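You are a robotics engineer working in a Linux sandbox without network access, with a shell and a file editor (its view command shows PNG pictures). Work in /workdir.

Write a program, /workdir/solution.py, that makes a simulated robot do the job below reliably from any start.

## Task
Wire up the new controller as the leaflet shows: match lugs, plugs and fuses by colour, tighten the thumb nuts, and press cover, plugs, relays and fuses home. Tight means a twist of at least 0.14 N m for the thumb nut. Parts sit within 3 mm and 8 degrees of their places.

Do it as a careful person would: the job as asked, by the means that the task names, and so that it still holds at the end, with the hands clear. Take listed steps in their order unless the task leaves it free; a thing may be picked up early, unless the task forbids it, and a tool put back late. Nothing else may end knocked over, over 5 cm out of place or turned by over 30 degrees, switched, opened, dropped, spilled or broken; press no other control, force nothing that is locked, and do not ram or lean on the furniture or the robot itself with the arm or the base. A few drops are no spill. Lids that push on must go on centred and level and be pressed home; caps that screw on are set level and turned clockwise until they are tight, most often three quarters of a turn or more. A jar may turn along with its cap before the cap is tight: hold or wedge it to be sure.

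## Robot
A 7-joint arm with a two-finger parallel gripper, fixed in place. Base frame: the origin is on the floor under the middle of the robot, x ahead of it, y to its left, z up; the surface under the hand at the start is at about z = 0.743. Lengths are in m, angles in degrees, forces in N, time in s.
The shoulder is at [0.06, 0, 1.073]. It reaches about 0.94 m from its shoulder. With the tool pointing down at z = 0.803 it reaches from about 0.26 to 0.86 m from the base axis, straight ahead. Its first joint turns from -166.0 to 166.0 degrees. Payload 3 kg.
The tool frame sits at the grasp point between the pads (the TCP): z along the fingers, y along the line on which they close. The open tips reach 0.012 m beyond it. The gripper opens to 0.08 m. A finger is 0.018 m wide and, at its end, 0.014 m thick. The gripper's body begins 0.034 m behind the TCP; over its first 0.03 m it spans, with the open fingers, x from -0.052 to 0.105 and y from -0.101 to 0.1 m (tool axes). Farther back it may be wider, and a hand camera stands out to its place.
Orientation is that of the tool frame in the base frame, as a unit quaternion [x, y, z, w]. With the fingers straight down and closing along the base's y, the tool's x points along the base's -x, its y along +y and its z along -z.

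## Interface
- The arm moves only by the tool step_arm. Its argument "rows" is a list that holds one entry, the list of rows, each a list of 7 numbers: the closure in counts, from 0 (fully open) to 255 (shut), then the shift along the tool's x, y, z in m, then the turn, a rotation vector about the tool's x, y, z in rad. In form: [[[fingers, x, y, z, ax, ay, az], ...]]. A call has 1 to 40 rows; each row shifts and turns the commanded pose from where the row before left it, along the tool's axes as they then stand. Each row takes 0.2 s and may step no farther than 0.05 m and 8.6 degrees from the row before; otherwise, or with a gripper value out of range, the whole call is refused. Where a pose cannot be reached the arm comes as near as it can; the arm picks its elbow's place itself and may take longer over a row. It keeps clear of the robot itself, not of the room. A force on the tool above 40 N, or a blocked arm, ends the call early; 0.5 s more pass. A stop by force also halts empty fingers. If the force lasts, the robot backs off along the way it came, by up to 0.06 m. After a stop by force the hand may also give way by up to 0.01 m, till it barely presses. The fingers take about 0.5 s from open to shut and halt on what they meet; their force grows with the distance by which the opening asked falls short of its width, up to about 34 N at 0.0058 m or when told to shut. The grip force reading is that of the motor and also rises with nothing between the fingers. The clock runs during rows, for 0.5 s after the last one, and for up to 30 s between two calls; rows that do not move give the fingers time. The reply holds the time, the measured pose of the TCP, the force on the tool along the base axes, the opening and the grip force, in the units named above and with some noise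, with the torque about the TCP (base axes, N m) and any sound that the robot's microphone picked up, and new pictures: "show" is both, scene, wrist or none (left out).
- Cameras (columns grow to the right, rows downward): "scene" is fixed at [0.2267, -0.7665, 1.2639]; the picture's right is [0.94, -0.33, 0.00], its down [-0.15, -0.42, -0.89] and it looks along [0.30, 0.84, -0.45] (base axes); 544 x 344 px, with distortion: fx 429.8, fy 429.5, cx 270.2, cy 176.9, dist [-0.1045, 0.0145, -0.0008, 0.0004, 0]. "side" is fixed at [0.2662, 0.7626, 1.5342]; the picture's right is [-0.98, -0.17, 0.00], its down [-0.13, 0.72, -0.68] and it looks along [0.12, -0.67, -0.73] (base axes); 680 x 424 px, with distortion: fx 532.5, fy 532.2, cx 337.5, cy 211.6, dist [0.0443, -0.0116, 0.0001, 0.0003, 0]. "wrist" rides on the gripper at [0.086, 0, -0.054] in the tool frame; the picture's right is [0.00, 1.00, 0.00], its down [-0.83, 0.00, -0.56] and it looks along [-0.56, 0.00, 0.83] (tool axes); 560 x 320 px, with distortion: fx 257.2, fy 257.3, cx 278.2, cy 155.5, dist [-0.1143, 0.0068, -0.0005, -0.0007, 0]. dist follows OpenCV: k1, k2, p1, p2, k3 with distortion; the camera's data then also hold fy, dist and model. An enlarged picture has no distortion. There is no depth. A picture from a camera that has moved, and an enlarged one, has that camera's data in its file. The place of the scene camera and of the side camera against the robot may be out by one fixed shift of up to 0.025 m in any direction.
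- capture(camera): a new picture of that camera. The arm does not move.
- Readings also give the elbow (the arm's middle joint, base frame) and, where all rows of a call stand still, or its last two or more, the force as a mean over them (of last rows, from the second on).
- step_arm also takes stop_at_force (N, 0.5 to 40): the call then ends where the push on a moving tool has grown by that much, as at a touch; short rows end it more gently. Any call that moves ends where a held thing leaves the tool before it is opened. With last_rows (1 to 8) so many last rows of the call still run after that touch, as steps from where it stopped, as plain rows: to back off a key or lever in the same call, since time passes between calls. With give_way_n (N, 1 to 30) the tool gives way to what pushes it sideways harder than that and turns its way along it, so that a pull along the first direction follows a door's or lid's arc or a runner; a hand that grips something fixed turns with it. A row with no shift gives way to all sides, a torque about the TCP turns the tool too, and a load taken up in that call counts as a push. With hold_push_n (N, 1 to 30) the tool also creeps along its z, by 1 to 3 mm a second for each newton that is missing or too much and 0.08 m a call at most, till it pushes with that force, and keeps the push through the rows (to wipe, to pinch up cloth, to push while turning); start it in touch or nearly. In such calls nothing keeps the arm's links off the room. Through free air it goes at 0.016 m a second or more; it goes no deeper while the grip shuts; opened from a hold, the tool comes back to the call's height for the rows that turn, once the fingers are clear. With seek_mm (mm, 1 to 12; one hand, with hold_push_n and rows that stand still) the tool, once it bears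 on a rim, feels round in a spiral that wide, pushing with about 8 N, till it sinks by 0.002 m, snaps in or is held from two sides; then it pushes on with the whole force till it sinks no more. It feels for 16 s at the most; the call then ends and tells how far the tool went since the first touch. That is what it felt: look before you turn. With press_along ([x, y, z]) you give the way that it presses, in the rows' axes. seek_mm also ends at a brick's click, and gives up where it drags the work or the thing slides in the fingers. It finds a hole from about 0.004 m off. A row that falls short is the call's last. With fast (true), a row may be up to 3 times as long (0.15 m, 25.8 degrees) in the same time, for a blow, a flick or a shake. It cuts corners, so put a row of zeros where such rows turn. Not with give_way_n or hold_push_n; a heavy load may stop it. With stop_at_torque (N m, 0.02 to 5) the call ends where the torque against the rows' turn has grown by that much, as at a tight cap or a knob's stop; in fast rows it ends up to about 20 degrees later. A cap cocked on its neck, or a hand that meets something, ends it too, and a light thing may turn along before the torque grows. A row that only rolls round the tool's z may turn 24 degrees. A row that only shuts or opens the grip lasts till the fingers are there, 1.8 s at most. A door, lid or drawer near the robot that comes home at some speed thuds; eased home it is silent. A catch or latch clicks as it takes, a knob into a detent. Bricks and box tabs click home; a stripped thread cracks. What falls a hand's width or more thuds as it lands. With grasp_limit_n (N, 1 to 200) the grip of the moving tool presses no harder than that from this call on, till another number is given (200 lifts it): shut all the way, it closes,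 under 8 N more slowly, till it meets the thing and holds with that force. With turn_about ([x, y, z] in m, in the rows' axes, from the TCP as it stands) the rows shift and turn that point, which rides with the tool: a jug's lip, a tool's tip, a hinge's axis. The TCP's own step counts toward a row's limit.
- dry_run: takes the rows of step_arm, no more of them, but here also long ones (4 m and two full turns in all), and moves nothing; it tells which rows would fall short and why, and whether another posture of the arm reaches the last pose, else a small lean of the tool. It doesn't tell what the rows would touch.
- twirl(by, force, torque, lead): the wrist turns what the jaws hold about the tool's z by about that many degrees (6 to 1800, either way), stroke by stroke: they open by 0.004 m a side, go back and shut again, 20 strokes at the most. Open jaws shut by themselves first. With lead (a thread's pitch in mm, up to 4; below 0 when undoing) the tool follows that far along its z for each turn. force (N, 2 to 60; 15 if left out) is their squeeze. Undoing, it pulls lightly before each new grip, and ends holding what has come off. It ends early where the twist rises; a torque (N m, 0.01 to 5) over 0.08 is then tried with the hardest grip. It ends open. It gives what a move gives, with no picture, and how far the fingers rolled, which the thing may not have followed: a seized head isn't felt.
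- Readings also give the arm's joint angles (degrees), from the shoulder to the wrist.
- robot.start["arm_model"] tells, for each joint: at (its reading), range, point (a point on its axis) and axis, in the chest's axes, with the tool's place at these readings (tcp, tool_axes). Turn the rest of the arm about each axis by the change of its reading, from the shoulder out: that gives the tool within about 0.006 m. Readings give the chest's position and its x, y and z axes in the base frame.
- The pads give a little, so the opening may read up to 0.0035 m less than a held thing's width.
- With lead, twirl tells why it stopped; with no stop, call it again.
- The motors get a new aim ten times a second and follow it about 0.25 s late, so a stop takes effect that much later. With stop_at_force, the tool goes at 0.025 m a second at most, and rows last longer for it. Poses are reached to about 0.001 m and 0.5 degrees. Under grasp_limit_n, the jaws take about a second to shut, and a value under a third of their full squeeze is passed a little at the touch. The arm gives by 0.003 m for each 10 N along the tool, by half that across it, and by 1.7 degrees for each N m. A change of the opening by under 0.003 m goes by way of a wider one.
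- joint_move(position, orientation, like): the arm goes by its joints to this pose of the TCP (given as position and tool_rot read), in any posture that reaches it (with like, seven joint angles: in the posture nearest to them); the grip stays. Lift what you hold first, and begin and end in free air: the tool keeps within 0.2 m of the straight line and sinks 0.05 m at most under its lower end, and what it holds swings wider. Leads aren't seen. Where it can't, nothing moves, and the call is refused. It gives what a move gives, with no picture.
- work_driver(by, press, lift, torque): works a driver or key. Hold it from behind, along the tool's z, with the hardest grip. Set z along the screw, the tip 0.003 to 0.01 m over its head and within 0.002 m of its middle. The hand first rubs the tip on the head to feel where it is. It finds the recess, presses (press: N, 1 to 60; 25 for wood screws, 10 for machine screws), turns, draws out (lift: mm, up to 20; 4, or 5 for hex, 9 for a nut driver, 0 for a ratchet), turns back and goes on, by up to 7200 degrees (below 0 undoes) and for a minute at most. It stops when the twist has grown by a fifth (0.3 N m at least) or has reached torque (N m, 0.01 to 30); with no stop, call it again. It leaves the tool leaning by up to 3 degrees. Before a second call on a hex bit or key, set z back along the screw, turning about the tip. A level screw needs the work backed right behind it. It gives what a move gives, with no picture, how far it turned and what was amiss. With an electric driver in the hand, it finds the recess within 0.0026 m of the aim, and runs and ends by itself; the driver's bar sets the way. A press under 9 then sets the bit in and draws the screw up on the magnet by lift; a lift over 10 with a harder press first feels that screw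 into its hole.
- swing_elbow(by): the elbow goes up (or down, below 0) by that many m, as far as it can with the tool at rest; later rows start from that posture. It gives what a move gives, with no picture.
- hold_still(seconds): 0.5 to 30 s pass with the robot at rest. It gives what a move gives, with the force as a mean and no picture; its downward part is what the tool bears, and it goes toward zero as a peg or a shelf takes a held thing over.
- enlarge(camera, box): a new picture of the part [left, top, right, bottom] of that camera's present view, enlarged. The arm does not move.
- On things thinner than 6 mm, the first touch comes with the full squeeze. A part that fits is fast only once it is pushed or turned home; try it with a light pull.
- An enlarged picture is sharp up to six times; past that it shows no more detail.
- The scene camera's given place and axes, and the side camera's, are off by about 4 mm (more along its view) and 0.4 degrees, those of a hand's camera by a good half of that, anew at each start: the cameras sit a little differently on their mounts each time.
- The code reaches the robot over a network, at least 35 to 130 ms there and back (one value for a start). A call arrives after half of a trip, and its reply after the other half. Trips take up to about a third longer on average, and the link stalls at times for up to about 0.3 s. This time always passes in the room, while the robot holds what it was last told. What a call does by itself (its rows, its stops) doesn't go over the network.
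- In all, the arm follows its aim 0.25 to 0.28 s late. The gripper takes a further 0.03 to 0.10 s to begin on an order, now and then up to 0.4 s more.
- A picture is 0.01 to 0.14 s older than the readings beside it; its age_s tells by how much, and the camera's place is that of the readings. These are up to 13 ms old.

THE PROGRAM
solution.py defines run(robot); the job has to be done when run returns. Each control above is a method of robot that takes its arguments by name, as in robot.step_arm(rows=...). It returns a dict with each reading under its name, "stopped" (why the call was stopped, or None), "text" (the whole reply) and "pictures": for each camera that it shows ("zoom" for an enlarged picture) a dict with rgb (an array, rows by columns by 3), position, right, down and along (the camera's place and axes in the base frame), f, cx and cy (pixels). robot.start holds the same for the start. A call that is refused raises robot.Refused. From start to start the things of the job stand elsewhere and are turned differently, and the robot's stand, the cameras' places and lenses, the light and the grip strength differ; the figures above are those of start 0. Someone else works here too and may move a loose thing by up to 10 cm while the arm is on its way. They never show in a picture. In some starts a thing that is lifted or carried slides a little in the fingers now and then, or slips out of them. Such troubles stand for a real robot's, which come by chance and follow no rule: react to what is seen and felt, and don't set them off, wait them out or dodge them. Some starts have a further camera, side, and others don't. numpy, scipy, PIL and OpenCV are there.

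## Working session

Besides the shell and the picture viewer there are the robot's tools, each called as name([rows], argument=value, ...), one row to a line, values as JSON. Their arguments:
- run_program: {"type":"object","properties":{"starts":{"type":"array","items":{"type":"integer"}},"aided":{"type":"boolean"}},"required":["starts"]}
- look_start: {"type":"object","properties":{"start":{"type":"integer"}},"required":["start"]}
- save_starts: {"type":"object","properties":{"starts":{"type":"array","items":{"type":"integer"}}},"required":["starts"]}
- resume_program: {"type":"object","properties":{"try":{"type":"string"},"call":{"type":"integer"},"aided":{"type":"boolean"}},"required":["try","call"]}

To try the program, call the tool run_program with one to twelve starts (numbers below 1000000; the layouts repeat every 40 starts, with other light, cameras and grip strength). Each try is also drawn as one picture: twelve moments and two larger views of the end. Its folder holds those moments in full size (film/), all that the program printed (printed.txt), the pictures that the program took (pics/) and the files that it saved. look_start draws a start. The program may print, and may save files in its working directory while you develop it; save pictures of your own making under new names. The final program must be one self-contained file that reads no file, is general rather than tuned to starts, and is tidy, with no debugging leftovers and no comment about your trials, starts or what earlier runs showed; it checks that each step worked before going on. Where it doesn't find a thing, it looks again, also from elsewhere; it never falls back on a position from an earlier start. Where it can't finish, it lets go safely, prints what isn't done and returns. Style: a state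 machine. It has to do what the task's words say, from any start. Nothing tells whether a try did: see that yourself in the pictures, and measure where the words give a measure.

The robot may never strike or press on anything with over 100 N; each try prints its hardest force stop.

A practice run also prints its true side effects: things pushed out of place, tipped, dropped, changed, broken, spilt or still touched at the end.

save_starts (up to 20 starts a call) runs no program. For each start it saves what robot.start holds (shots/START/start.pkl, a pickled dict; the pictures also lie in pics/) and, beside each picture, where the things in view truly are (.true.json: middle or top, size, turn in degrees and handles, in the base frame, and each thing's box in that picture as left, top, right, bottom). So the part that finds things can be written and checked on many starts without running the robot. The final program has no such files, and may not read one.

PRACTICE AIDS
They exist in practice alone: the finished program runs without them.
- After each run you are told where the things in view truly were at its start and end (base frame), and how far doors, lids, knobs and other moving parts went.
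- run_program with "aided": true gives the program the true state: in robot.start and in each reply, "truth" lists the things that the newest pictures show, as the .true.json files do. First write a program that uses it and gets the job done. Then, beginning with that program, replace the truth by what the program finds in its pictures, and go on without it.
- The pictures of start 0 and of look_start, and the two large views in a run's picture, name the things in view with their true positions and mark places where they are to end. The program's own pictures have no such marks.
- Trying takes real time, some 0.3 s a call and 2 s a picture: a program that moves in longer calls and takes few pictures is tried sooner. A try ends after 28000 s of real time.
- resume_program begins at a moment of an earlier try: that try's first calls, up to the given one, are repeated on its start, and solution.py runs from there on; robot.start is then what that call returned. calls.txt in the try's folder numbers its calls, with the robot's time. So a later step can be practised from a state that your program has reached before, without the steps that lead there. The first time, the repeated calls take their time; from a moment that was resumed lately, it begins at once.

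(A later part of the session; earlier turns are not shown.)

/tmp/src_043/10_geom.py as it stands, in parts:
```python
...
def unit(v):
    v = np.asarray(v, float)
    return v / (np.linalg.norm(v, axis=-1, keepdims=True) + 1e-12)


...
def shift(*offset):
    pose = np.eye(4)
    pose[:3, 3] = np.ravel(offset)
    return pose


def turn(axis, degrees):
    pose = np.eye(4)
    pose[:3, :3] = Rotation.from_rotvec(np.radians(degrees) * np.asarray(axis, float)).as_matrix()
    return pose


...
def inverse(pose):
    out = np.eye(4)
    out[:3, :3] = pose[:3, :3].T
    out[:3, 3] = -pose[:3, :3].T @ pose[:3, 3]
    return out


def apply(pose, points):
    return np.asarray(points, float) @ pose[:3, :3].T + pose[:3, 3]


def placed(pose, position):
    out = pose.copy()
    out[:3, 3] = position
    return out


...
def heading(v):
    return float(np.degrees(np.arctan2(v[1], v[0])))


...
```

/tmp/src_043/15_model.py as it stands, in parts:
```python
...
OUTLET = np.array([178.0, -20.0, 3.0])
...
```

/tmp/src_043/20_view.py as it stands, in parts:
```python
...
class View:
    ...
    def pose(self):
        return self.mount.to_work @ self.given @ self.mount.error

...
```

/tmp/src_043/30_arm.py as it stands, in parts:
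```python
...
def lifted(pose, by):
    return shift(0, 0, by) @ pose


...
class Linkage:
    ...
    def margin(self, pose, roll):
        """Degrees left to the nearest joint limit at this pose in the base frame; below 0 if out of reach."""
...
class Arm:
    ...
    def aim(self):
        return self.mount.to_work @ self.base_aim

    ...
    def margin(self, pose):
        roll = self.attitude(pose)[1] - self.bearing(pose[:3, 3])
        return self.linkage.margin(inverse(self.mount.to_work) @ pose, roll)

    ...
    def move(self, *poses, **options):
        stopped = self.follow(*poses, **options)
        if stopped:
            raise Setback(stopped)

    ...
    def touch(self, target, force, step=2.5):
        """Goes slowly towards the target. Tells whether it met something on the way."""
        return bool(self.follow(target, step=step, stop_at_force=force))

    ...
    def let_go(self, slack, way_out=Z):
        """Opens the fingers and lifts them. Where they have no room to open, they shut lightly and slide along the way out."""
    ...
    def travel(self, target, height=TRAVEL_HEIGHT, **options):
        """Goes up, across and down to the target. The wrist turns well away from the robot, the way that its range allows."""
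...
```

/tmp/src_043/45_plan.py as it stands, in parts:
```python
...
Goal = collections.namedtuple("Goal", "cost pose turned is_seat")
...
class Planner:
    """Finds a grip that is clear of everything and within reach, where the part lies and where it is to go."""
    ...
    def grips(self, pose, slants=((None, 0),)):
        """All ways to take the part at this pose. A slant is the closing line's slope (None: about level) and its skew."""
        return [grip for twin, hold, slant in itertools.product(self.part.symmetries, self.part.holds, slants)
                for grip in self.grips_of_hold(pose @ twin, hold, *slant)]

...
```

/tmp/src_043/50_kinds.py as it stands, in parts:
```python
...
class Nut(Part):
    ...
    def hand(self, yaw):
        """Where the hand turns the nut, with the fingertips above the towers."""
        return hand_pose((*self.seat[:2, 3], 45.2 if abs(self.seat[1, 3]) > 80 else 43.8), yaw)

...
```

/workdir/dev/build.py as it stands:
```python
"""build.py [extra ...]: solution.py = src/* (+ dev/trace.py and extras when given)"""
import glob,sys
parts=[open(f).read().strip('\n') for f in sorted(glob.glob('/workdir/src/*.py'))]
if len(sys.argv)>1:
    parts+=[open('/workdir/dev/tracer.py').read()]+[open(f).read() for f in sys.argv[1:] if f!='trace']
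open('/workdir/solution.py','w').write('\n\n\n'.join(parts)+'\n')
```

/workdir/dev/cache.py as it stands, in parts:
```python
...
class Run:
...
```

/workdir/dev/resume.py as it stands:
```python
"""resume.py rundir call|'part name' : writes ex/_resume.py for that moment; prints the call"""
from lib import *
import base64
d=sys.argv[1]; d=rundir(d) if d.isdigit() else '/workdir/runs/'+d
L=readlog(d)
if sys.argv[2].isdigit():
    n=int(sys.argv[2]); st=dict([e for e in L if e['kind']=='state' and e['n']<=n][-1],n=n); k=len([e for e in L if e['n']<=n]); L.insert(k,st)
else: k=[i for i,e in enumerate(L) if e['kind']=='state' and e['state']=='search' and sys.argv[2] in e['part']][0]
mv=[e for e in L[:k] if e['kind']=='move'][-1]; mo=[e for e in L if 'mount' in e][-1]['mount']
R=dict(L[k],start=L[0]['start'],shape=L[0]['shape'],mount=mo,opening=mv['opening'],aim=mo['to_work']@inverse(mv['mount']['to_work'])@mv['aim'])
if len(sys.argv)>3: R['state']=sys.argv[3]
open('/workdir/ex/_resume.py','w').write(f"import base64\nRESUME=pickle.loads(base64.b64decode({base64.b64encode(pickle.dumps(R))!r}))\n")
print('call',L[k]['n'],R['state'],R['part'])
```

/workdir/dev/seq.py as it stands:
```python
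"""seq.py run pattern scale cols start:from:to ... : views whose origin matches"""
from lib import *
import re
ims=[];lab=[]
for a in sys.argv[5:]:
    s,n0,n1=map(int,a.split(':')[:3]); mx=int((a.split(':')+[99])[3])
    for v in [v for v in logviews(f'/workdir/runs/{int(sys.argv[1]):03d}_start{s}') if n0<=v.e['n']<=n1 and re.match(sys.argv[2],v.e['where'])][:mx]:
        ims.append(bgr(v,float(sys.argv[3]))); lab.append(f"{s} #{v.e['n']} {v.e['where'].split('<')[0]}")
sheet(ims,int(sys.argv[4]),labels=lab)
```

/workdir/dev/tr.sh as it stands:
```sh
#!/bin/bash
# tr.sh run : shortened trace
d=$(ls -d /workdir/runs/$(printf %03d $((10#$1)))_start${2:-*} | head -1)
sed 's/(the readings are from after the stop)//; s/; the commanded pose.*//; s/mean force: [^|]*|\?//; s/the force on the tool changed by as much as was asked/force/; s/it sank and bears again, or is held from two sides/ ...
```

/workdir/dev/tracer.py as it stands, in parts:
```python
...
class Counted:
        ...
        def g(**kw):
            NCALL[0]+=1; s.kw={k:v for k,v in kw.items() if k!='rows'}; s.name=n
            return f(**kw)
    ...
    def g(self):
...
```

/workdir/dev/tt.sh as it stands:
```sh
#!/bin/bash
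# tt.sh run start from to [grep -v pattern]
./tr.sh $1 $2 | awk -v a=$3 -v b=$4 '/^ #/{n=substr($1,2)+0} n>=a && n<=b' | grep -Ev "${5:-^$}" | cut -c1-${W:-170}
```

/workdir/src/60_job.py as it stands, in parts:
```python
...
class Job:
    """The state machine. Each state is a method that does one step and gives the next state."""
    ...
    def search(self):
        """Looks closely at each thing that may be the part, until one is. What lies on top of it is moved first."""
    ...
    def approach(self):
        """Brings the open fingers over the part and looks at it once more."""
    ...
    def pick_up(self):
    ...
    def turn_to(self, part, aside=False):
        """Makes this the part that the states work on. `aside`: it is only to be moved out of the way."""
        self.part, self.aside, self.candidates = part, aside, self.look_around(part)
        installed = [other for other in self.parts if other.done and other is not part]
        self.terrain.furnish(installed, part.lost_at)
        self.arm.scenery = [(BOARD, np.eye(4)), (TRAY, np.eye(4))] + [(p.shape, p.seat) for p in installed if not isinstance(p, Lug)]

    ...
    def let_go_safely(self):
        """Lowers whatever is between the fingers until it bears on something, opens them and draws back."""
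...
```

```bash
cd /workdir/dev; W=170 ./tt.sh 043 264 57 330 'move|look' | head -120; python seq.py 043 'red lug' 0.45 5 264:57:330:25
```

```text
 #57 view 17 identify<identify at [146. 186. 6.]
 fit lying_pose q0.83 at[146. 186. 5.5] x[-0.08 1. 0.01] z[0.03 -0.01 1. ]
green lug: the red lug is in the way
== search red lug (after call 57, cpu 12)
 #58 t97 travel<unwind p[101.5 83.4 194.7] y15 l0 d[-0.1 -0.5 -1.1] F[0.4 -0.1 0.9] w18.9/0 
 #62 view 19 identify<identify at [155. 130. 6.]
 fit lying_pose q0.72 at[154.9 129.6 5.4] x[1. -0.01 -0.05] z[0.05 0.01 1. ]
== plan red lug (after call 62, cpu 14)
 route cost 16.6 w11/20 y-0 l3 m60 -> [279. 164. 6.] y61 l0 m47 coil 181
== approach red lug (after call 62, cpu 14)
 #63 t104 travel<approach p[166.9 129.9 68. ] y-1 l3 d[-0.4 0.4 -0.1] F[-0.5 0.1 -0.3] w20.8/0 
 #64 view 20 approach at [163. 130. 5.]
== pick_up red lug (after call 64, cpu 14)
 #65 t106 settle<reach_down p[167.3 129.8 29.6] y-1 l3 d[-0.2 0.3 -0.3] F[-0.2 -0.5 0.5] w20.8/0 
 #66 t107 touch<reach_down p[166.8 129.8 17.9] y-1 l3 d[-0.7 0.3 0.3] F[0.1 0.3 0.1] w20.8/0 
 #67 t109 grasp<pick_up p[166.8 129.8 17.9] y-1 l3 d[-0.7 0.3 0.3] F[-0. -0.1 0.3] w11.3/12 
 #68 t110 grasp<pick_up p[166.8 129.8 18. ] y-1 l3 d[-0.7 0.3 0.4] F[-0. -0.2 0.3] w11.3/14 
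 #69 t111 grasp<pick_up p[166.8 129.8 18. ] y-1 l3 d[-0.7 0.3 0.4] F[0. 0.1 0. ] w10.8/28 
 #70 t112 pick_up p[166.3 129.8 45.9] y-1 l3 d[-1.2 0.3 -0.1] F[0.4 -0.4 -0.3] w10.8/29 
 #71 t121 travel<carry p[283.7 173. 40.2] y61 l1 d[-0.5 -0.6 -0.9] F[0.1 -0.1 -0.4] w10.8/29 
 #72 view 21 pose_in_hand<carry at [282. 170. 27.]
 fit pose_in_hand q0.68 at[278. 162.8 27.4] x[0.49 0.87 -0. ] z[0. 0. 1.]
== set_down red lug (after call 72, cpu 15)
 #73 t125 touch<ease p[300.7 206.7 55.5] y61 l1 d[0. 0. 0.] F[-1.4 -2.3 0. ] w10.8/29 stop 13: force
 #74 t126 ease<set_down p[285.6 172.6 41.5] y62 l1 d[1.3 -1. 0.4] F[0.4 0.5 0.3] w10.8/29 
 #75 t127 settle<set_down p[285.3 173.5 32.3] y62 l1 d[0.9 -0.4 -0.4] F[-0.4 0.2 -0.5] w10.8/28 
 #76 t128 settle<set_down p[285.3 173.5 33.4] y62 l0 d[0.9 -0.4 0.7] F[0.2 0.2 -0.1] w10.8/28 
 #77 t128 settle<set_down p[284.5 174.2 32. ] y62 l1 d[0. 0.2 -0.6] F[-0.1 0.1 -0.3] w10.8/28 
 #78 t130 touch<set_down p[284.9 174.3 17.7] y62 l1 d[0.4 0.4 0.1] F[-0.3 -1. -0.1] w10.8/28 
 #79 t132 let_go<set_down p[284.8 174.4 17.7] y62 l1 d[0.4 0.5 0.1] F[0.1 0.2 0.1] w19.1/0 
 #80 t133 let_go<set_down p[284.6 174.2 47.5] y62 l0 d[0.1 0.3 -0.1] F[-0.7 0.3 -0.2] w19.1/0 
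== search green lug (after call 80, cpu 15)
 #83 view 23 identify<identify at [146. 186. 6.]
 fit lying_pose q0.83 at[145.9 186. 5.6] x[-0.07 1. -0.01] z[0.04 0.02 1. ]
== plan green lug (after call 83, cpu 17)
 route cost 7.7 w11/21 y94 l11 m58 -> seat y180 l10 m27 coil 86
== approach green lug (after call 83, cpu 17)
 #84 t141 travel<approach p[146.7 176.4 63.5] y94 l11 d[0.1 0.7 -1. ] F[0. -0.7 0.6] w20.5/0 
 #85 view 24 approach at [145. 194. 6.]
== pick_up green lug (after call 85, cpu 17)
 #86 t142 settle<reach_down p[147. 176.4 30.1] y94 l11 d[0.4 0.8 -0.1] F[-0.1 -0.4 -0.2] w20.5/0 
 #87 t144 touch<reach_down p[146.3 175.5 14.7] y94 l11 d[-0.3 -0.1 0.2] F[-0.7 0.4 -0.3] w20.5/0 
 #88 t146 grasp<pick_up p[146.2 175.6 14.8] y94 l11 d[-0.4 -0.1 0.3] F[-0.1 0. 0.3] w11.8/11 
 #89 t147 grasp<pick_up p[146.2 175.6 14.8] y94 l11 d[-0.4 -0.1 0.3] F[-0. 0.3 0.1] w11.7/14 
 #90 t148 grasp<pick_up p[146.2 175.6 14.8] y94 l11 d[-0.4 -0.1 0.3] F[-0.1 0. 0.1] w11.1/33 
 #91 t149 pick_up p[146.6 175.7 44. ] y94 l11 d[-0. 0. -0.6] F[0.2 -0.6 -0.5] w11.1/32 
 #92 t159 travel<carry p[36.3 0.9 46.4] y180 l10 d[-0.7 0.9 -0.3] F[-0.4 0.6 -0.3] w11.1/32 
 #93 view 25 pose_in_hand<carry at [18. 1. 37.]
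 fit pose_in_hand q0.75 at[26.3 1. 37.2] x[-1. 0.01 0.02] z[0.02 -0.01 1. ]
== put_in green lug (after call 93, cpu 18)
 #94 t160 settle<install p[36. 0.8 39.1] y180 l11 d[-0.4 0.7 -0.5] F[0.1 0.2 0. ] w11.1/32 
 #95 t161 settle<install p[36.9 0.3 40.1] y180 l11 d[0.4 0.3 0.5] F[-1.5 0.9 0.5] w11.1/32 
 #96 t167 press<seek p[38.1 0.9 27.6] y181 l11 d[0. 0. 0.] F[0. -0.4 3.6] w11.1/32 went: [0.0008, 0.0011, 0.0001] | stop 8: sank
 #97 t168 let_go<install p[38.1 0.9 27.5] y181 l11 d[0. -0. -0.1] F[-0. -0.3 -0.1] w19.2/0 
 #98 t170 let_go<install p[38.6 0.4 57.8] y181 l11 d[0.5 -0.5 0.2] F[-0.7 -0.6 -0.5] w19.1/0 
== check green lug (after call 98, cpu 18)
 #99 t175 travel<view_of_stud p[54.8 -0.1 106.1] y-0 l12 d[0.2 -0.2 -0.9] F[0.5 0.2 -0.2] w19.1/0 
 fit pose_near_stud q0.79 at[26.2 3.4 18.1] x[-0.99 -0.13 -0.02] z[0. -0.15 0.99]
== search yellow lug (after call 100, cpu 18)
 #103 view 28 identify<identify at [184. 198. 6.]
 fit lying_pose q0.90 at[184.5 198.5 5.4] x[0.08 1. -0.01] z[0.01 0.01 1. ]
== plan yellow lug (after call 103, cpu 20)
 route cost 7.5 w11/20 y85 l10 m57 -> seat y180 l10 m28 coil 95
== approach yellow lug (after call 103, cpu 20)
 #104 t182 travel<approach p[184.3 188.6 63.1] y85 l10 d[0.6 0.5 -1.4] F[-0.4 -0. 0.4] w20.0/0 
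 #105 view 29 approach at [185. 206. 5.]
== pick_up yellow lug (after call 105, cpu 20)
 #106 t184 settle<reach_down p[183.2 188. 29.5] y85 l10 d[-0.1 0.1 -0.9] F[-0.1 0.4 0.1] w20.0/0 
 #107 t184 settle<reach_down p[183.1 187.8 29.6] y86 l10 d[-0.1 -0.2 -0.8] F[-1. 0.1 -0.5] w20.0/0 
 #108 t186 touch<reach_down p[183.6 187.3 14.2] y86 l10 d[0.4 -0.7 -0.8] F[0.6 0.4 0.1] w20.0/0 
 #109 t188 grasp<pick_up p[183.7 187.4 14.3] y86 l10 d[0.5 -0.6 -0.7] F[-0.1 -0.1 0.1] w11.9/12 
 #110 t189 grasp<pick_up p[183.7 187.4 14.3] y86 l10 d[0.5 -0.6 -0.7] F[-0. -0.1 -0. ] w11.8/14 
 #111 t190 grasp<pick_up p[183.7 187.4 14.3] y86 l10 d[0.5 -0.6 -0.7] F[0.2 0.1 0.1] w11.0/32 
 #112 t191 pick_up p[184.2 187.7 44.1] y86 l10 d[1. -0.3 -0.9] F[-0.6 0.5 -0.5] w11.0/32 
 #113 t200 travel<carry p[38. 40.7 46.2] y180 l10 d[0.5 -1.4 0.2] F[0.3 -0.6 1. ] w11.1/32 
 #114 view 30 pose_in_hand<carry at [19. 41. 38.]
 fit pose_in_hand q0.78 at[27.1 41. 37.5] x[-1. 0.01 0. ] z[0. -0.01 1. ]
== put_in yellow lug (after call 114, cpu 20)
 #115 t202 settle<install p[37.8 40.6 38.8] y181 l10 d[0.4 -1.2 -0.1] F[-0.6 -0.1 0.2] w11.1/32 
 #116 t202 settle<install p[38.3 41.8 38.5] y181 l10 d[0.8 -0.2 -0.4] F[0.2 0.2 0.6] w11.1/32 
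 #117 t203 settle<install p[36.7 41.9 39.8] y181 l10 d[-0.7 -0. 0.8] F[-0.1 0.2 0.2] w11.1/32 
 #118 t210 press<seek p[38. 42.8 27. ] y180 l10 d[0. 0. 0.] F[0.3 -0.2 3.5] w11.1/32 went: [0.0, 0.001, 0.0001] | stop 8: sank
 #119 t211 let_go<install p[38. 42.8 27. ] y180 l10 d[0. -0. 0.] F[-0. 0. 0.1] w19.3/0 
 #120 t212 let_go<install p[38.2 42.4 57.4] y180 l10 d[0.1 -0.4 0.4] F[-0.3 -0. 0. ] w19.3/0 
== check yellow lug (after call 120, cpu 20)
 #121 t218 travel<view_of_stud p[54.8 41.6 106.7] y-0 l12 d[0.2 -0.4 -0.2] F[-0.5 0.5 -0.4] w19.3/0 
 fit pose_near_stud q0.80 at[26.3 45.2 18.4] x[-0.99 -0.11 -0.02] z[-0.04 0.17 0.98]
== search red lug (after call 122, cpu 21)
 #125 view 33 identify<identify at [286. 175. 6.]
 fit lying_pose q0.36 at[285.3 175.9 5.4] x[-0.31 -0.95 0.05] z[0.03 0.04 1. ]
 fit pose_by_ring q0.00 at[286.2 174.3 5.7] x[0.48 0.83 -0.3 ] z[-0.35 0.49 0.79]
 fit lying_pose q0.36 at[285.3 175.9 5.4] x[-0.31 -0.95 0.05] z[0.03 0.04 1. ]
 #126 t223 travel<views_from_around p[294.8 166.8 91.3] y-46 l5 d[1.1 -0.2 -1.1] F[-1.1 -0.2 -0.2] w19.3/0 
 #127 view 34 views_from_around<identify at [286. 175. 6.]
 #128 t227 travel<views_from_around p[291.1 184.4 92.2] y64 l5 d[0.2 -0.2 -0.2] F[-0.6 -0.1 -0.1] w19.3/0 
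 #129 view 35 views_from_around<identify at [286. 175. 6.]
 fit any_pose_in q0.79 at[285.3 174.5 7.9] x[0.31 0.95 0.01] z[-0.82 0.27 -0.5 ]
 fit any_pose_in q0.79 at[285.3 174.5 7.9] x[0.31 0.95 0.01] z[-0.82 0.27 -0.5 ]
 fit pose_by_ring q0.74 at[285.3 174.5 7.6] x[0.29 0.96 0.01] z[0.82 -0.25 0.52]
 fit any_pose_in q0.79 at[285.3 174.5 7.9] x[0.31 0.95 0.01] z[-0.82 0.27 -0.5 ]
== plan red lug (after call 129, cpu 27)
 route cost 19.4 w11/19 y72 l-14 m50 -> [230. 174. 38.] y61 l40 m37 coil 108
== approach red lug (after call 129, cpu 27)
 #130 t235 travel<approach p[284.8 174.1 67.8] y72 l14 d[0.2 -0.7 -0.2] F[0.4 0.3 -0.2] w19.3/0 
 #131 view 36 approach at [288. 182. 8.]
== pick_up red lug (after call 131, cpu 28)
 #132 t236 settle<reach_down p[284.8 174.2 34.5] y72 l14 d[0.2 -0.5 0. ] F[-0.6 -0.6 -0.4] w19.3/0 
 #133 t238 touch<reach_down p[284.1 174.4 17.8] y72 l14 d[0. 0. 0.] F[-0.3 0.6 -0.3] w19.3/0 stop 7: force
 #134 t239 reach_down<pick_up p[284.2 174.2 17.8] y72 l14 d[0.1 -0.2 -0.6] F[0.4 0. 0. ] w19.3/0 
 #135 t240 grasp<pick_up p[284.8 173.8 17.7] y72 l14 d[0.7 -0.6 -0.7] F[0.2 0.3 0.1] w10.4/12 
 #136 t242 grasp<pick_up p[284.7 173.7 17.7] y72 l14 d[0.6 -0.7 -0.7] F[-0. 0.1 -0. ] w10.5/17 
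 #137 t242 grasp<pick_up p[284.6 173.9 18.7] y72 l14 d[0.5 -0.5 0.3] F[-0.1 -0.2 -0.2] w10.2/29 
 #138 t244 pick_up p[285.4 173.4 45.4] y72 l14 d[1.3 -1. -0.6] F[-0.3 0.3 0.3] w10.2/30 
 #139 t246 travel<carry p[237. 169.1 67.6] y61 l40 d[-0. -0.3 0.4] F[-0.6 0.1 0. ] w10.2/30 
 #140 view 37 pose_in_hand<carry at [234. 181. 60.]
 fit pose_in_hand q0.56 at[234.5 167.2 67.6] x[0.09 0.92 -0.38] z[0.65 -0.34 -0.67]
== set_down red lug (after call 140, cpu 28)
 #141 t250 touch<ease p[249.3 210.7 84.1] y61 l40 d[0. 0. 0.] F[-1.3 -3.1 -1.1] w10.2/30 stop 14: force
 #142 t252 ease<set_down p[235.9 169.9 67.6] y61 l40 d[-1.1 0.4 0.5] F[0.5 0.1 -0.3] w10.2/29 
 #143 t253 settle<set_down p[235.9 169.9 59. ] y62 l39 d[-0.2 0.3 0.2] F[-0.6 0.7 0.4] w10.2/30 Traceback (most recent call last):
  File "/workdir/dev/seq.py", line 9, in <module>
    sheet(ims,int(sys.argv[4]),labels=lab)
    ~~~~~^^^^^^^^^^^^^^^^^^^^^^^^^^^^^^^^^
  File "/workdir/dev/lib.py", line 16, in sheet
    h=max(i.shape[0] for i in ims);w=max(i.shape[1] for i in ims)
ValueError: max() iterable argument is empty
```

View /tmp/m.png

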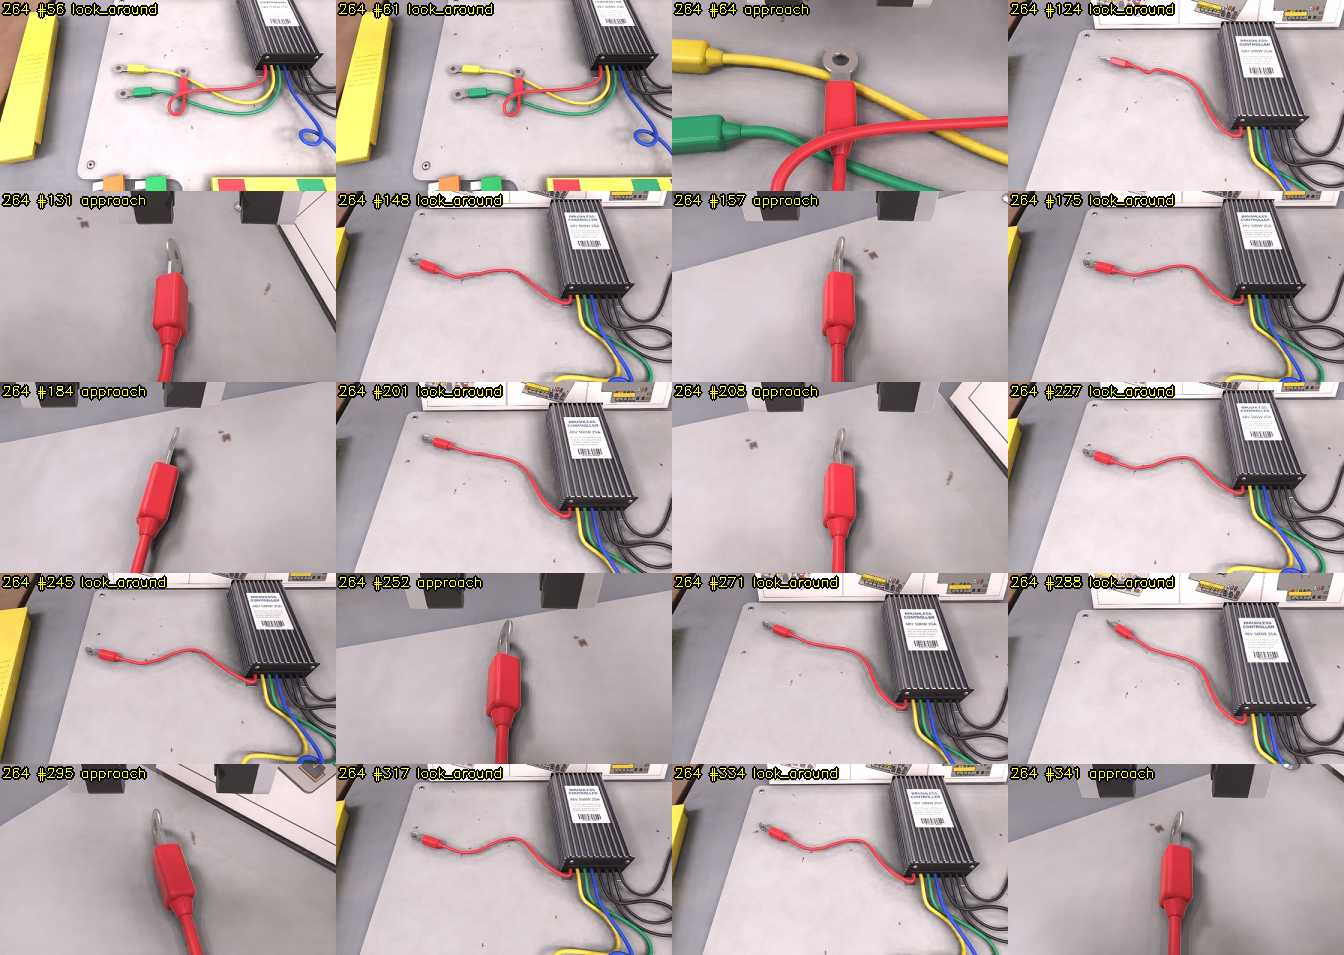

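```bash
cd /workdir/dev; cat > t_roll.py <<'E'
from cache import *
r=Run(sys.argv[1],int(sys.argv[2])); a,b=int(sys.argv[3]),int(sys.argv[4])
print([ (e['kind'],list(e.keys())) for e in r.L if e['kind'] not in('move',)][:8])
E
python t_roll.py 043 264 120 380 | cut -c1-1500; W=150 ./tt.sh 043 264 129 380 | grep -E 'fit (any_pose_in|pose_in_hand)|route|pick_up p|touch<set_down|==.*(plan|drag)' | awk '!s[$0]++' | head -70
```

```text
[('start', ['kind', 'n', 'start', 'shape', 'st']), ('view', ['kind', 'n', 'number', 'where', 'point', 'pose', 'width', 'given', 'f', 'centre', 'mount', 'png', 'st']), ('view', ['kind', 'n', 'number', 'where', 'point', 'pose', 'width', 'given', 'f', 'centre', 'mount', 'png', 'st']), ('view', ['kind', 'n', 'number', 'where', 'point', 'pose', 'width', 'given', 'f', 'centre', 'mount', 'png', 'st']), ('view', ['kind', 'n', 'number', 'where', 'point', 'pose', 'width', 'given', 'f', 'centre', 'mount', 'png', 'st']), ('view', ['kind', 'n', 'number', 'where', 'point', 'pose', 'width', 'given', 'f', 'centre', 'mount', 'png', 'st']), ('view', ['kind', 'n', 'number', 'where', 'point', 'pose', 'width', 'given', 'f', 'centre', 'mount', 'png', 'st']), ('state', ['kind', 'n', 'state', 'done', 'parts', 'part', 'held', 'partpose', 'goal', 'grip', 'offsets', 'aside', 'coil', 'wide', 'views', 'st'])]
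 fit any_pose_in q0.79 at[285.3 174.5 7.9] x[0.31 0.95 0.01] z[-0.82 0.27 -0.5 ]
== plan red lug (after call 129, cpu 27)
 route cost 19.4 w11/19 y72 l-14 m50 -> [230. 174. 38.] y61 l40 m37 coil 108
 #134 t239 reach_down<pick_up p[284.2 174.2 17.8] y72 l14 d[0.1 -0.2 -0.6] F[0.4 0. 0. ] w19.3/0 
 #135 t240 grasp<pick_up p[284.8 173.8 17.7] y72 l14 d[0.7 -0.6 -0.7] F[0.2 0.3 0.1] w10.4/12 
 #136 t242 grasp<pick_up p[284.7 173.7 17.7] y72 l14 d[0.6 -0.7 -0.7] F[-0. 0.1 -0. ] w10.5/17 
 #137 t242 grasp<pick_up p[284.6 173.9 18.7] y72 l14 d[0.5 -0.5 0.3] F[-0.1 -0.2 -0.2] w10.2/29 
 #138 t244 pick_up p[285.4 173.4 45.4] y72 l14 d[1.3 -1. -0.6] F[-0.3 0.3 0.3] w10.2/30 
 fit pose_in_hand q0.56 at[234.5 167.2 67.6] x[0.09 0.92 -0.38] z[0.65 -0.34 -0.67]
 #144 t255 touch<set_down p[235.8 170.1 44.7] y62 l39 d[-0.3 0.6 0.9] F[-0.1 0.4 0.6] w10.2/30 
 fit any_pose_in q0.87 at[232.5 204.7 7.3] x[0.39 0.92 0.02] z[-0.89 0.37 0.26]
== plan red lug (after call 155, cpu 35)
 route cost 18.3 w11/22 y67 l-1 m53 -> [230. 174. 38.] y61 l40 m38 coil 113
 #161 t282 grasp<pick_up p[232.1 204.2 13.3] y67 l1 d[-0.2 -0.4 -0.1] F[-0.1 -0.1 0.1] w10.4/15 
 #162 t283 grasp<pick_up p[232.1 204.2 13.4] y67 l1 d[-0.2 -0.5 -0. ] F[0.1 -0.4 0.3] w10.4/15 
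 #163 t284 grasp<pick_up p[232.1 204.2 13.4] y67 l1 d[-0.2 -0.5 -0. ] F[-0.1 -0. -0.1] w10.4/28 
 #164 t286 pick_up p[231.6 204.7 43.2] y67 l1 d[-0.7 0.1 -0.3] F[0.1 -0.3 -0.2] w10.4/29 
 fit pose_in_hand q0.94 at[228.7 173.4 61. ] x[0.48 0.88 -0.02] z[-0.67 0.38 0.63]
 #171 t297 touch<set_down p[233.6 172.3 42.4] y61 l40 d[0.6 0.3 0.6] F[0.3 -0.3 0.2] w10.4/28 
 fit any_pose_in q0.86 at[229.4 198.5 7.3] x[0.27 0.96 0. ] z[0.88 -0.25 -0.41]
== plan red lug (after call 180, cpu 44)
 route cost 20.8 w11/24 y89 l-14 m48 -> [279. 164. 38.] y61 l-40 m6 coil 106
 #188 t331 grasp<pick_up p[229.9 199.1 19.2] y89 l14 d[-0.2 0.5 0.5] F[0.1 0. 0.2] w10.7/13 
 #189 t332 grasp<pick_up p[229.9 199.1 19.2] y89 l14 d[-0.2 0.5 0.5] F[-0.4 -0. -0.1] w10.6/16 
 #190 t334 grasp<pick_up p[229.9 199.1 19.2] y89 l14 d[-0.2 0.5 0.5] F[-0.2 0. 0. ] w10.0/29 
 #191 t335 pick_up p[229.7 198.3 46.7] y89 l14 d[-0.5 -0.3 0.7] F[-0.2 0.1 0.3] w10.0/30 
 fit pose_in_hand q0.52 at[289.5 172.7 52.8] x[-0.14 0.76 0.64] z[-0.7 0.38 -0.61]
 #197 t345 touch<set_down p[271.8 168.5 44.2] y61 l41 d[-0.1 0.5 0.1] F[-1.8 -0.5 0.1] w10.0/30 
 fit any_pose_in q0.86 at[285.9 184.3 6.8] x[0.33 0.94 0.02] z[-0.92 0.32 0.25]
== plan red lug (after call 206, cpu 53)
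 route cost 18.2 w11/22 y71 l-1 m46 -> [230. 174. 38.] y61 l40 m38 coil 109
 #213 t373 grasp<pick_up p[286.9 184.9 13.2] y71 l1 d[1. 0.6 -0.3] F[-0.1 -0. 0.2] w10.6/6 
 #214 t374 grasp<pick_up p[286.9 184.9 13.2] y71 l1 d[1. 0.6 -0.3] F[-0.2 0.1 -0.4] w10.5/16 
 #215 t375 grasp<pick_up p[286.9 184.9 13.2] y71 l1 d[1. 0.6 -0.3] F[-0.1 -0.2 -0.2] w10.4/29 
 #216 t376 pick_up p[287.1 184.7 43.7] y71 l1 d[1.1 0.4 0.2] F[-0.1 -0.7 0.2] w10.4/29 
 fit pose_in_hand q0.93 at[231.3 173.4 59.5] x[0.47 0.88 -0. ] z[-0.67 0.36 0.65]
 #223 t388 touch<set_down p[234. 173.5 42.2] y61 l39 d[0.2 0.2 0.2] F[0.1 -0.7 -0.3] w10.4/29 
 fit any_pose_in q0.86 at[232.2 201.8 7.1] x[0.34 0.94 0.02] z[0.86 -0.31 -0.4 ]
== plan red lug (after call 232, cpu 62)
 route cost 22.4 w11/28 y40 l-14 m51 -> [279. 164. 38.] y61 l40 m6 coil 110
== drag red lug (after call 232, cpu 63)
 fit any_pose_in q0.87 at[217.7 208.8 7. ] x[0.26 0.97 0.02] z[0.89 -0.23 -0.39]
== plan red lug (after call 250, cpu 71)
 route cost 19.8 w11/22 y76 l-1 m54 -> [279. 164. 38.] y61 l40 m7 coil 105
 #256 t450 grasp<pick_up p[218. 208. 13.4] y76 l1 d[0.4 -0.8 0. ] F[-0.3 0.1 0.1] w13.3/8 
 #257 t451 grasp<pick_up p[218. 208. 13.3] y76 l1 d[0.4 -0.8 -0.1] F[0.2 0.1 -0.2] w10.5/17 
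 #258 t452 grasp<pick_up p[218. 208. 13.3] y76 l1 d[0.4 -0.8 -0.1] F[0. 0.1 -0.1] w10.2/30 
 #259 t453 pick_up p[217.1 207.2 43. ] y75 l1 d[-0.5 -1.5 -0.4] F[0.1 -0.1 -0.3] w10.2/29 
 fit pose_in_hand q0.85 at[278.8 163.3 60.5] x[0.48 0.88 -0.01] z[-0.67 0.36 -0.65]
 #265 t465 touch<set_down p[274.9 166.5 41.7] y61 l40 d[-0.3 1.1 0.2] F[0.4 0.7 -0.2] w10.2/29 
 fit any_pose_in q0.82 at[293.4 179.8 6.8] x[0.42 0.91 0.04] z[-0.9 0.4 0.17]
== plan red lug (after call 276, cpu 80)
 route cost 17.5 w11/21 y66 l-2 m46 -> [230. 174. 38.] y61 l40 m38 coil 115
== drag red lug (after call 276, cpu 81)
 fit any_pose_in q0.79 at[309.5 172. 6.4] x[0.55 0.83 0.03] z[0.83 -0.55 -0.11]
== plan red lug (after call 293, cpu 89)
 route cost 18.4 w11/26 y42 l-2 m43 -> [230. 174. 38.] y61 l-40 m38 coil 124
 #300 t529 grasp<pick_up p[309.5 172.5 13.6] y42 l2 d[-0. 0.4 0. ] F[0.1 -0.1 0. ] w10.4/13 
 #301 t530 grasp<pick_up p[309.5 172.5 13.6] y42 l2 d[-0. 0.4 0. ] F[-0.1 -0. -0.1] w10.4/17 
 #302 t531 grasp<pick_up p[309.5 172.5 13.5] y42 l2 d[-0. 0.4 -0.1] F[-0. 0.2 0. ] w10.4/30 
 #303 t533 pick_up p[309.7 172.5 44.6] y42 l2 d[0.1 0.4 1. ] F[-0.6 -0.3 0.8] w10.4/29 
 fit pose_in_hand q0.94 at[230.7 174.6 60.3] x[0.48 0.88 0. ] z[-0.67 0.36 0.64]
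 #311 t547 touch<set_down p[233.4 172.7 41.7] y61 l40 d[0. 0.3 -0.2] F[0.2 0.6 0.8] w10.4/30 
 fit any_pose_in q0.89 at[230. 200.5 7.1] x[0.36 0.93 0. ] z[-0.89 0.34 0.3 ]
== plan red lug (after call 322, cpu 98)
 route cost 21.4 w11/28 y39 l-14 m52 -> [279. 164. 38.] y61 l-40 m6 coil 111
== drag red lug (after call 322, cpu 99)
 fit any_pose_in q0.91 at[250.6 196.1 7.3] x[0.48 0.88 0.02] z[0.83 -0.44 -0.34]
== plan red lug (after call 339, cpu 107)
 route cost 19.3 w11/22 y62 l-1 m51 -> [279. 164. 38.] y61 l-40 m7 coil 119
```

```bash
cd /workdir; cat dev/tracer.py | cut -c1-220; sed -n 1,83p src/15_model.py | cut -c1-200
```

```text
import pickle,time,sys as _sys
np.set_printoptions(suppress=True,precision=2,linewidth=170)
LOG=open('log.pkl','wb'); NCALL=[0]; T0=time.time(); NV=[0]
_OUT=_sys.stdout; _sys.stdout=open('trace.txt','w',buffering=1)
TIME_LIMIT=2400; SKIP_AFTER=10
class Counted:
    def __init__(s,r): s._r=r; s.start=r.start; s.Refused=r.Refused
    def __getattr__(s,n):
        f=getattr(s._r,n)
        def g(**kw):
            NCALL[0]+=1; s.kw={k:v for k,v in kw.items() if k!='rows'}; s.name=n
            return f(**kw)
        return g
_init=Arm.__init__
def _i(self,robot):
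    r=Counted(robot)
    if RESUME: r.start={**RESUME['start'],**{k:v for k,v in robot.start.items() if k not in ('pictures','arm_model')}}; NCALL[0]=RESUME['n']; r.start['pictures']['wrist']['rgb']=np.zeros(RESUME['shape'],np.uint8)
    _init(self,r)
    st={k:v for k,v in r.start.items() if k!='pictures'}; st['pictures']={'wrist':{k:v for k,v in r.start['pictures']['wrist'].items() if k!='rgb'}}
    pickle.dump(dict(kind='start',n=0,start=st,shape=r.start['pictures']['wrist']['rgb'].shape),LOG)
RESUME=None
Arm.__init__=_i
def _where():
    f=_sys._getframe(2); o=[]
    while f and len(o)<2:
        if f.f_code.co_name not in ('follow','move','stay','run','<module>','_run_code','_run_module_as_main','_l','g','<genexpr>'): o.append(f.f_code.co_name)
        f=f.f_back
    return '<'.join(o)
_take=Arm.take_reply
STD=('clock','position','tool_rot','wrist_force','torque','width','finger_force','joint angles','elbow','chest ','joints allow','stops so far')
def _t(self,reply,aim=None):
    r=_take(self,reply,aim); lean,yaw=self.attitude(self.pose)
    ex=[l for l in reply['text'].split('\n') if not l.startswith(STD)]
    print(f"  #{NCALL[0]} t{reply['clock']:.0f} {_where()} p{np.round(self.pose[:3,3],1)} y{yaw:.0f} l{norm(lean):.0f} d{np.round((self.pose-self.aim)[:3,3],1)} F{np.round(self.force,1)} w{self.width:.1f}/{reply['finger_
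    pickle.dump(dict(kind='move',n=NCALL[0],reply={k:v for k,v in reply.items() if k!='pictures'},pose=self.pose,aim=self.aim,kw=self.robot.kw,opening=self.opening,mount=dict(self.mount.__dict__)),LOG); LOG.flush()
    return r
Arm.take_reply=_t
_look=Arm.look
def _l(self,point,field,exact=True):
    v=_look(self,point,field,exact)
    print(f'  #{NCALL[0]} view {NV[0]} {_where()} at {np.round(point)}'); v.number=NV[0]; NV[0]+=1
    pickle.dump(dict(kind='view',n=NCALL[0],number=v.number,where=_where(),point=np.array(point),pose=self.pose,width=self.width,given=v.given,f=v.f,centre=v.centre,mount=dict(self.mount.__dict__),png=cv2.imencode('.jpg'
    return v
Arm.look=_l
_fit=fit
def fit(shape,guess,views,*a,**k):
    p,q=_fit(shape,guess,views,*a,**k); who=_sys._getframe(1).f_code.co_name
    if who=='<genexpr>': who=_sys._getframe(2).f_code.co_name
    if shape is not BOARD and who not in ('best_fit','any_pose_in','pose_near_stud','fitted'): print(f'   fit {who} q{q:.2f} at{np.round(p[:3,3],1)} moved{np.round(np.r_[(p-guess)[:3,3],untwist(p@inverse(guess))[3:]],1)}
    return p,q
def _pq(who,p,q): print(f'   fit {who} q{q:.2f} at{np.round(p[:3,3],1)} x{np.round(p[:3,0],2)} z{np.round(p[:3,2],2)}')
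_bf=best_fit
def best_fit(fits):
    p,q=_bf(fits); _pq(_sys._getframe(1).f_code.co_name,p,q); return p,q
_ap=Part.any_pose_in
def _a(self,views,rough):
    p,q=_ap(self,views,rough); _pq('any_pose_in',p,q); return p,q
Part.any_pose_in=_a
_br=Planner.best_route
def _b(self,pose,aside):
    r=_br(self,pose,aside); arm=self.arm
    if not r: print('   route none'); return r
    g=r.grip; h=r.goal.pose@inverse(g.held); f=lambda h:f"y{arm.attitude(h)[1]:.0f} l{lean_of(h)*(1 if h[2,0]>=0 else -1):.0f} m{arm.margin(h):.0f}"
    print(f"   route cost {r.cost:.1f} w{g.width:.0f}/{g.opening:.0f} {f(g.hand)} -> {'seat' if r.goal.is_seat else np.round(r.goal.pose[:3,3])} {f(h)} coil {self.part.coil and round(self.part.coil)}")
    return r
Planner.best_route=_b
PARTKEYS=('done','was_put_in','last_seen','lost_at','coil','tried_hands','setbacks','times_moved','times_in_the_way','is_fast','misses','is_kinked')
def _wrapstate(n):
    f=getattr(Job,n)
    def g(self):
        if n not in ('next_part','carry','review'): print(f'== {n} {self.part.name if self.part else ""} (after call {NCALL[0]}, cpu {time.process_time():.0f})')
        pickle.dump(dict(kind='state',n=NCALL[0],state=n,done=[p.name for p in self.parts if p.done],parts={p.name:{k:v for k,v in p.__dict__.items() if k in PARTKEYS} for p in self.parts},
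            part=self.part and self.part.name,held=self.held,partpose=self.pose,goal=self.goal and tuple(self.goal),grip=self.grip and tuple(self.grip),offsets=self.arm.camera_offsets[-12:],
            aside=self.aside,coil=self.part and self.part.coil,wide=self.wide and self.wide.number,views=[v.number for v in self.views]),LOG)
        if self.arm.reply['clock']>TIME_LIMIT and n=='next_part': print('OUT OF TIME'); return self.finish
        if n=='next_part':
            for p in [p for p in self.parts if not p.done and (p.setbacks>SKIP_AFTER or getattr(p,'unseen',0)>1)]:
                print('SKIPPED',p.name); gone=[p]+[q for q in self.parts if getattr(q,'lug',None) is p]
                self.parts=[q for q in self.parts if q not in gone]; self.pressed_in=[q for q in self.pressed_in if q not in gone]
                for q in self.parts: q.relies_on=[r for r in q.relies_on if r not in gone]
        try: return f(self)
        except Setback as e:
            if 'nowhere' in str(e): self.part.unseen=getattr(self.part,'unseen',0)+1
            raise
    g.__name__=n; setattr(Job,n,g)
for n in ('next_part','review','search','plan','approach','pick_up','carry','put_in','set_down','check','recover','final_check','finish','drag','put_back','mend','undo'):
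    if hasattr(Job,n): _wrapstate(n)
_ji0=Job.__init__
def _j0(self,robot):
    _ji0(self,robot)
    if RESUME:
        self.arm.mount.__dict__.update(RESUME['mount']); self.arm.camera_offsets=RESUME['offsets']; self.arm.opening=RESUME['opening']
        self.arm.base_aim=inverse(self.arm.mount.to_work)@RESUME['aim']
        for p in self.parts: p.__dict__.update(RESUME['parts'].get(p.name,{}))
        self.find_board=self.next_part
        if RESUME['state'] in ('carry','put_in','check','set_down','search'):
            self.turn_to([p for p in self.parts if p.name==RESUME['part']][0],RESUME['aside']); self.held=RESUME['held']; self.pose=RESUME['partpose']; self.find_board=getattr(self,RESUME['state'])
            if RESUME['grip']: self.grip=Grip(*RESUME['grip']); self.goal=Goal(*RESUME['goal'])
Job.__init__=_j0
_run=run
def run(robot):
    try: _run(robot)
    except Exception:
        import traceback; traceback.print_exc(file=_sys.stdout); raise
# --------------------------------------------------------------------------- the board and the hand

SURFACE_HEIGHT = 743.0
TABLE = -3.0
BENCH_FRONT = -125.0
BENCH_BACK = 349.0
BENCH_SEAM = 370.0
STUDS = {"black": -84.0, "blue": -42.0, "green": 0.0, "yellow": 42.0, "red": 84.0}
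PLUG_SOCKETS = {"white": -148.0, "orange": -186.0, "purple": -224.0}
RELAY_SOCKETS = [(-40.0, -158.0, 22.0), (-40.0, -215.0, 22.0)]
FUSE_HOLDERS = {"green": (10.0, -270.0, 18.0), "orange": (-40.0, -270.0, 18.0)}
RELAY_NESTS = [(-5.0, 263.0, 13.0), (-5.0, 320.0, 13.0)]
FUSE_NESTS = [(-5.0, 170.0, 13.0), (-5.0, 212.0, 13.0)]
OUTLET = np.array([178.0, -20.0, 3.0])
STUD_TOP = 27.0
RING_SEAT = 17.3

BOARD = Shape(
    [box(35.8, 15.9, (8, 30), at=(0, y, 0)) for y in (-113, 113)]
    + [box((39.1, 57), 22.9, (6.7, 24), at=(0, y, 0)) for y in PLUG_SOCKETS.values()]
    + [box(34, 32, (-22, 0), at=p) for p in RELAY_SOCKETS]
    + [box(13.7, 31.7, (-18, 0), at=p) for p in FUSE_HOLDERS.values()]
    + [box(50, 244, (0, 8), traced=False), box((16, 40), 208, (0, 12.5), traced=False),
       box((-74, -56), (-131, 82), (0, 19), traced=False),
       box((178, 350), (-63, 23), (0, 40), traced=False)]
    + [box(50, 2.2, (8, 24), at=(0, y, 0), traced=False) for y in (-63, -21, 21, 63)]
    + [box((-58, -14), 12, (10, 22), at=(0, y, 0), traced=False) for y in STUDS.values()]
    + [cylinder(8, (8, RING_SEAT), at=(0, y, 0), traced=False) for y in STUDS.values()]
    + [cylinder(2.5, (8, STUD_TOP), at=(0, y, 0), traced=False) for y in STUDS.values()]
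    + [box((24, 39), 8, (0, 19), at=(0, y, 0), traced=False) for y in PLUG_SOCKETS.values()]
    + [box((39, 56), 22, (0, 6.7), at=(0, y, 0), traced=False) for y in PLUG_SOCKETS.values()],
    [rectangle(18, 27.9, 12.65) + (29, y, 0) for c, y in STUDS.items() if c != "yellow"]
    + [rectangle(24, 40, 0.1) + (x, y, 0) for x, y, _ in FUSE_HOLDERS.values()],
    spacing=2.0)

PLATE = Shape([box((-80, 355), (-300, 135), (TABLE, 0), traced=False), box((40, 355), (135, 250), (TABLE, 0), traced=False)])
LEAFLET = Shape([box((362 + 0.6 * z, 520), 450, (0, z), traced=False) for z in range(12, 260, 12)])
TRAY = Shape([box((-30, 20), (150, 344), (TABLE, -1), traced=False)]
             + [box(32, 14, (-14, 0), at=p, traced=False) for p in FUSE_NESTS]
             + [box(32, 30, (-14, 0), at=p, traced=False) for p in RELAY_NESTS])

# Coloured spots by which the board is first made out: colour, x, y, weight.
LANDMARKS = (
    [("blue", x + dx, y + dy, 1) for x, y, _ in RELAY_SOCKETS for dx in (-8, 8) for dy in (-8, 8)]
    + [("yellow", x, y, 1) for x in (-15, 15) for y in (-113, -63, -21, 21, 63, 113)]
    + [(c, x, y, 1) for c, y in STUDS.items() if c != "black" for x in (-28, 29)]
    + [(c, x, y, 1) for c, y in PLUG_SOCKETS.items() if c != "white" for x in (44, 52)]
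    + [("grey", x, y, 1) for x in (-105, 85) for y in (-240, -160, -80, 0)])

DOWN = turn(Y, 180)
CAMERA = shift(85.55, 0, -54.1) @ turn(Y, -34.23) @ turn(Z, 90)


def finger_shape(side):
    def section(z, half_width, inner, outer):
        return [(x, side * y, z) for x in (-half_width, half_width) for y in (inner, outer)]

    return Shape([Solid(section(12.2, 8.8, 0, 13.5) + section(-6.3, 8.8, 0, 14.5)),
                  Solid(section(-6.3, 8.8, 7, 14.5) + section(-36, 10.5, 12, 26.5), traced=False)])


FINGERS = {side: finger_shape(side) for side in (-1, 1)}
PALM = Shape([box((-52, 22), 202, (-100, -35), traced=False)])


def hand_shapes(pose, opening):
    return [(PALM, pose)] + [(shape, pose @ shift(0, side * opening / 2, 0)) for side, shape in FINGERS.items()]


def grid(xs, ys, zs):
    return np.array(list(itertools.product(xs, ys, zs)), float)


# Points on the underside of the hand, and for each the finger (-1, 1) or the body (0) that it belongs to.
FINGER_POINTS = np.vstack([grid(np.linspace(-8.8, 8.8, 5), np.linspace(0, 13.5, 4), [12.2])] + [
    grid((-half, 0, half), (inner, (inner + outer) / 2, outer), [z])
    for z, half, inner, outer in ((3, 8.8, 0, 14), (-6, 8.8, 0, 14.5), (-16, 9.4, 9, 18.5), (-26, 10, 10, 22.5))])
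BODY_POINTS = np.vstack(
    [grid(xs, np.linspace(-101, 101, 23), [z]) for xs, z in (((-18, 0, 18), -35), ((-25, 25), -68), ((-32, 32), -100))]
    + [grid([x], np.linspace(-24, 24, 5), [z]) for x, z in ((-35, -34), (-52.5, -45.6), (-48, -75))]
    + [grid([x], (-14, 0, 14), [z]) for x, z in ((105, -60), (94, -46), (78, -48), (60, -72))])
HAND_POINTS = np.vstack([FINGER_POINTS, FINGER_POINTS * (1, -1, 1), BODY_POINTS])
HAND_SIDES = np.repeat([1, -1, 0], [len(FINGER_POINTS), len(FINGER_POINTS), len(BODY_POINTS)])
```

```bash
cd /workdir; cat > ex/twist.py <<'E'
def phi(pose):
    l=unit(np.cross(Z,pose[:3,0])); return np.degrees(np.arctan2(pose[:3,2]@l,pose[2,2]))%180
def exp(self):
    arm=self.arm; part=self.parts[4]
    for target,more,mode in ((130,0,'yaw'),(50,0,'push'),(130,30,'yaw'),(50,30,'yaw'),(None,0,0)):
        try:
            self.turn_to(part); self.search()
            print('EXP phi',round(phi(self.pose)),'at',self.pose[:3,3],'next',target,more,mode)
            if target is None: break
            planner=Planner(arm,self.terrain,part)
            self.grip=min([g for g in planner.grips(self.pose) if abs(g.hand[2,0])<0.05 and g.width>8 and g.hand[:3,0]@self.pose[:3,0]<0] or
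                          [g for g in planner.grips(self.pose,[(-14,0),(14,0)]) if g.width>8 and g.hand[:3,0]@self.pose[:3,0]<0],key=lambda g:g.cost)
            spot=OUTLET+apply(turn(Z,90),205*X)
            now=phi(self.grip.hand@self.grip.held)
            way=1 if target>90 else -1
            base=placed(turn(Z,90-heading(self.pose[:3,0]))@self.grip.hand@self.grip.held,(spot[0],spot[1],38))
            self.goal=Goal(0,base@turn(X,-40*way),None,False)
            self.approach(); self.pick_up()
            high=lifted(self.goal.pose,70 if more else 40)
            arm.travel(high@inverse(self.held),height=60,step=20)
            rolled=high@turn(X,-more*way)
            print('EXP gripped',round(now),'held at',round(phi(rolled)),'margin',arm.margin(rolled@inverse(self.held)))
            arm.move(rolled@inverse(self.held))
            begin=arm.aim
            arm.touch(shift(0,60,0)@begin,4,step=4); arm.move(shift(0,-15,0)@arm.aim)
            mid=arm.aim; piv=mid@self.held@shift(-25*X); piv=placed(mid,piv[:3,3])
            if mode=='yaw': arm.move(*[piv@turn(Z,a)@inverse(piv)@mid for a in (55,-55,55,-55,30,0)],step=20)
            else: arm.move(*[shift(0,-d,0)@mid for d in (90,0,90,0)],step=20)
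            arm.touch(shift(0,60,0)@mid,4,step=4)
            arm.move(shift(0,-15,0)@arm.aim)
            out=(arm.aim@self.held)[1,3]-high[1,3]
            arm.move(shift(0,out,0)@high@inverse(self.held))
            arm.touch(shift(0,out,0)@self.goal.pose@inverse(self.held),4,step=5)
            self.held=None; part.last_seen=self.goal.pose[:3,3]; arm.let_go(8)
        except Setback as e:
            print('EXP setback',e); self.let_go_safely()
    return None
_j2=Job.__init__
def _j3(self,robot):
    _j2(self,robot); self.find_board=lambda: exp(self)
Job.__init__=_j3
E
cd dev; python resume.py 043_start264 146; W=150 ./tt.sh 043 264 143 149; cd ..; python dev/build.py ex/_resume.py ex/twist.py
```

```text
call 146 search red lug
 #143 t253 settle<set_down p[235.9 169.9 59. ] y62 l39 d[-0.2 0.3 0.2] F[-0.6 0.7 0.4] w10.2/30 
 #144 t255 touch<set_down p[235.8 170.1 44.7] y62 l39 d[-0.3 0.6 0.9] F[-0.1 0.4 0.6] w10.2/30 
 #145 t256 let_go<set_down p[235.8 170.1 44.7] y62 l39 d[-0.3 0.6 0.9] F[0.1 -0. -0.1] w18.3/0 
 #146 t258 let_go<set_down p[235.8 169.8 74.6] y62 l39 d[-0.3 0.3 0.8] F[-0.2 -0.4 0.2] w18.3/0 
== search red lug (after call 146, cpu 28)
 #147 t260 travel<look_around p[142.8 97.3 237.1] y-0 l3 d[-1. 0.9 0.9] F[-0.3 0.3 -0.4] w18.3/0 
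 #148 view 38 look_around<search at [209. 96. 5.]
```

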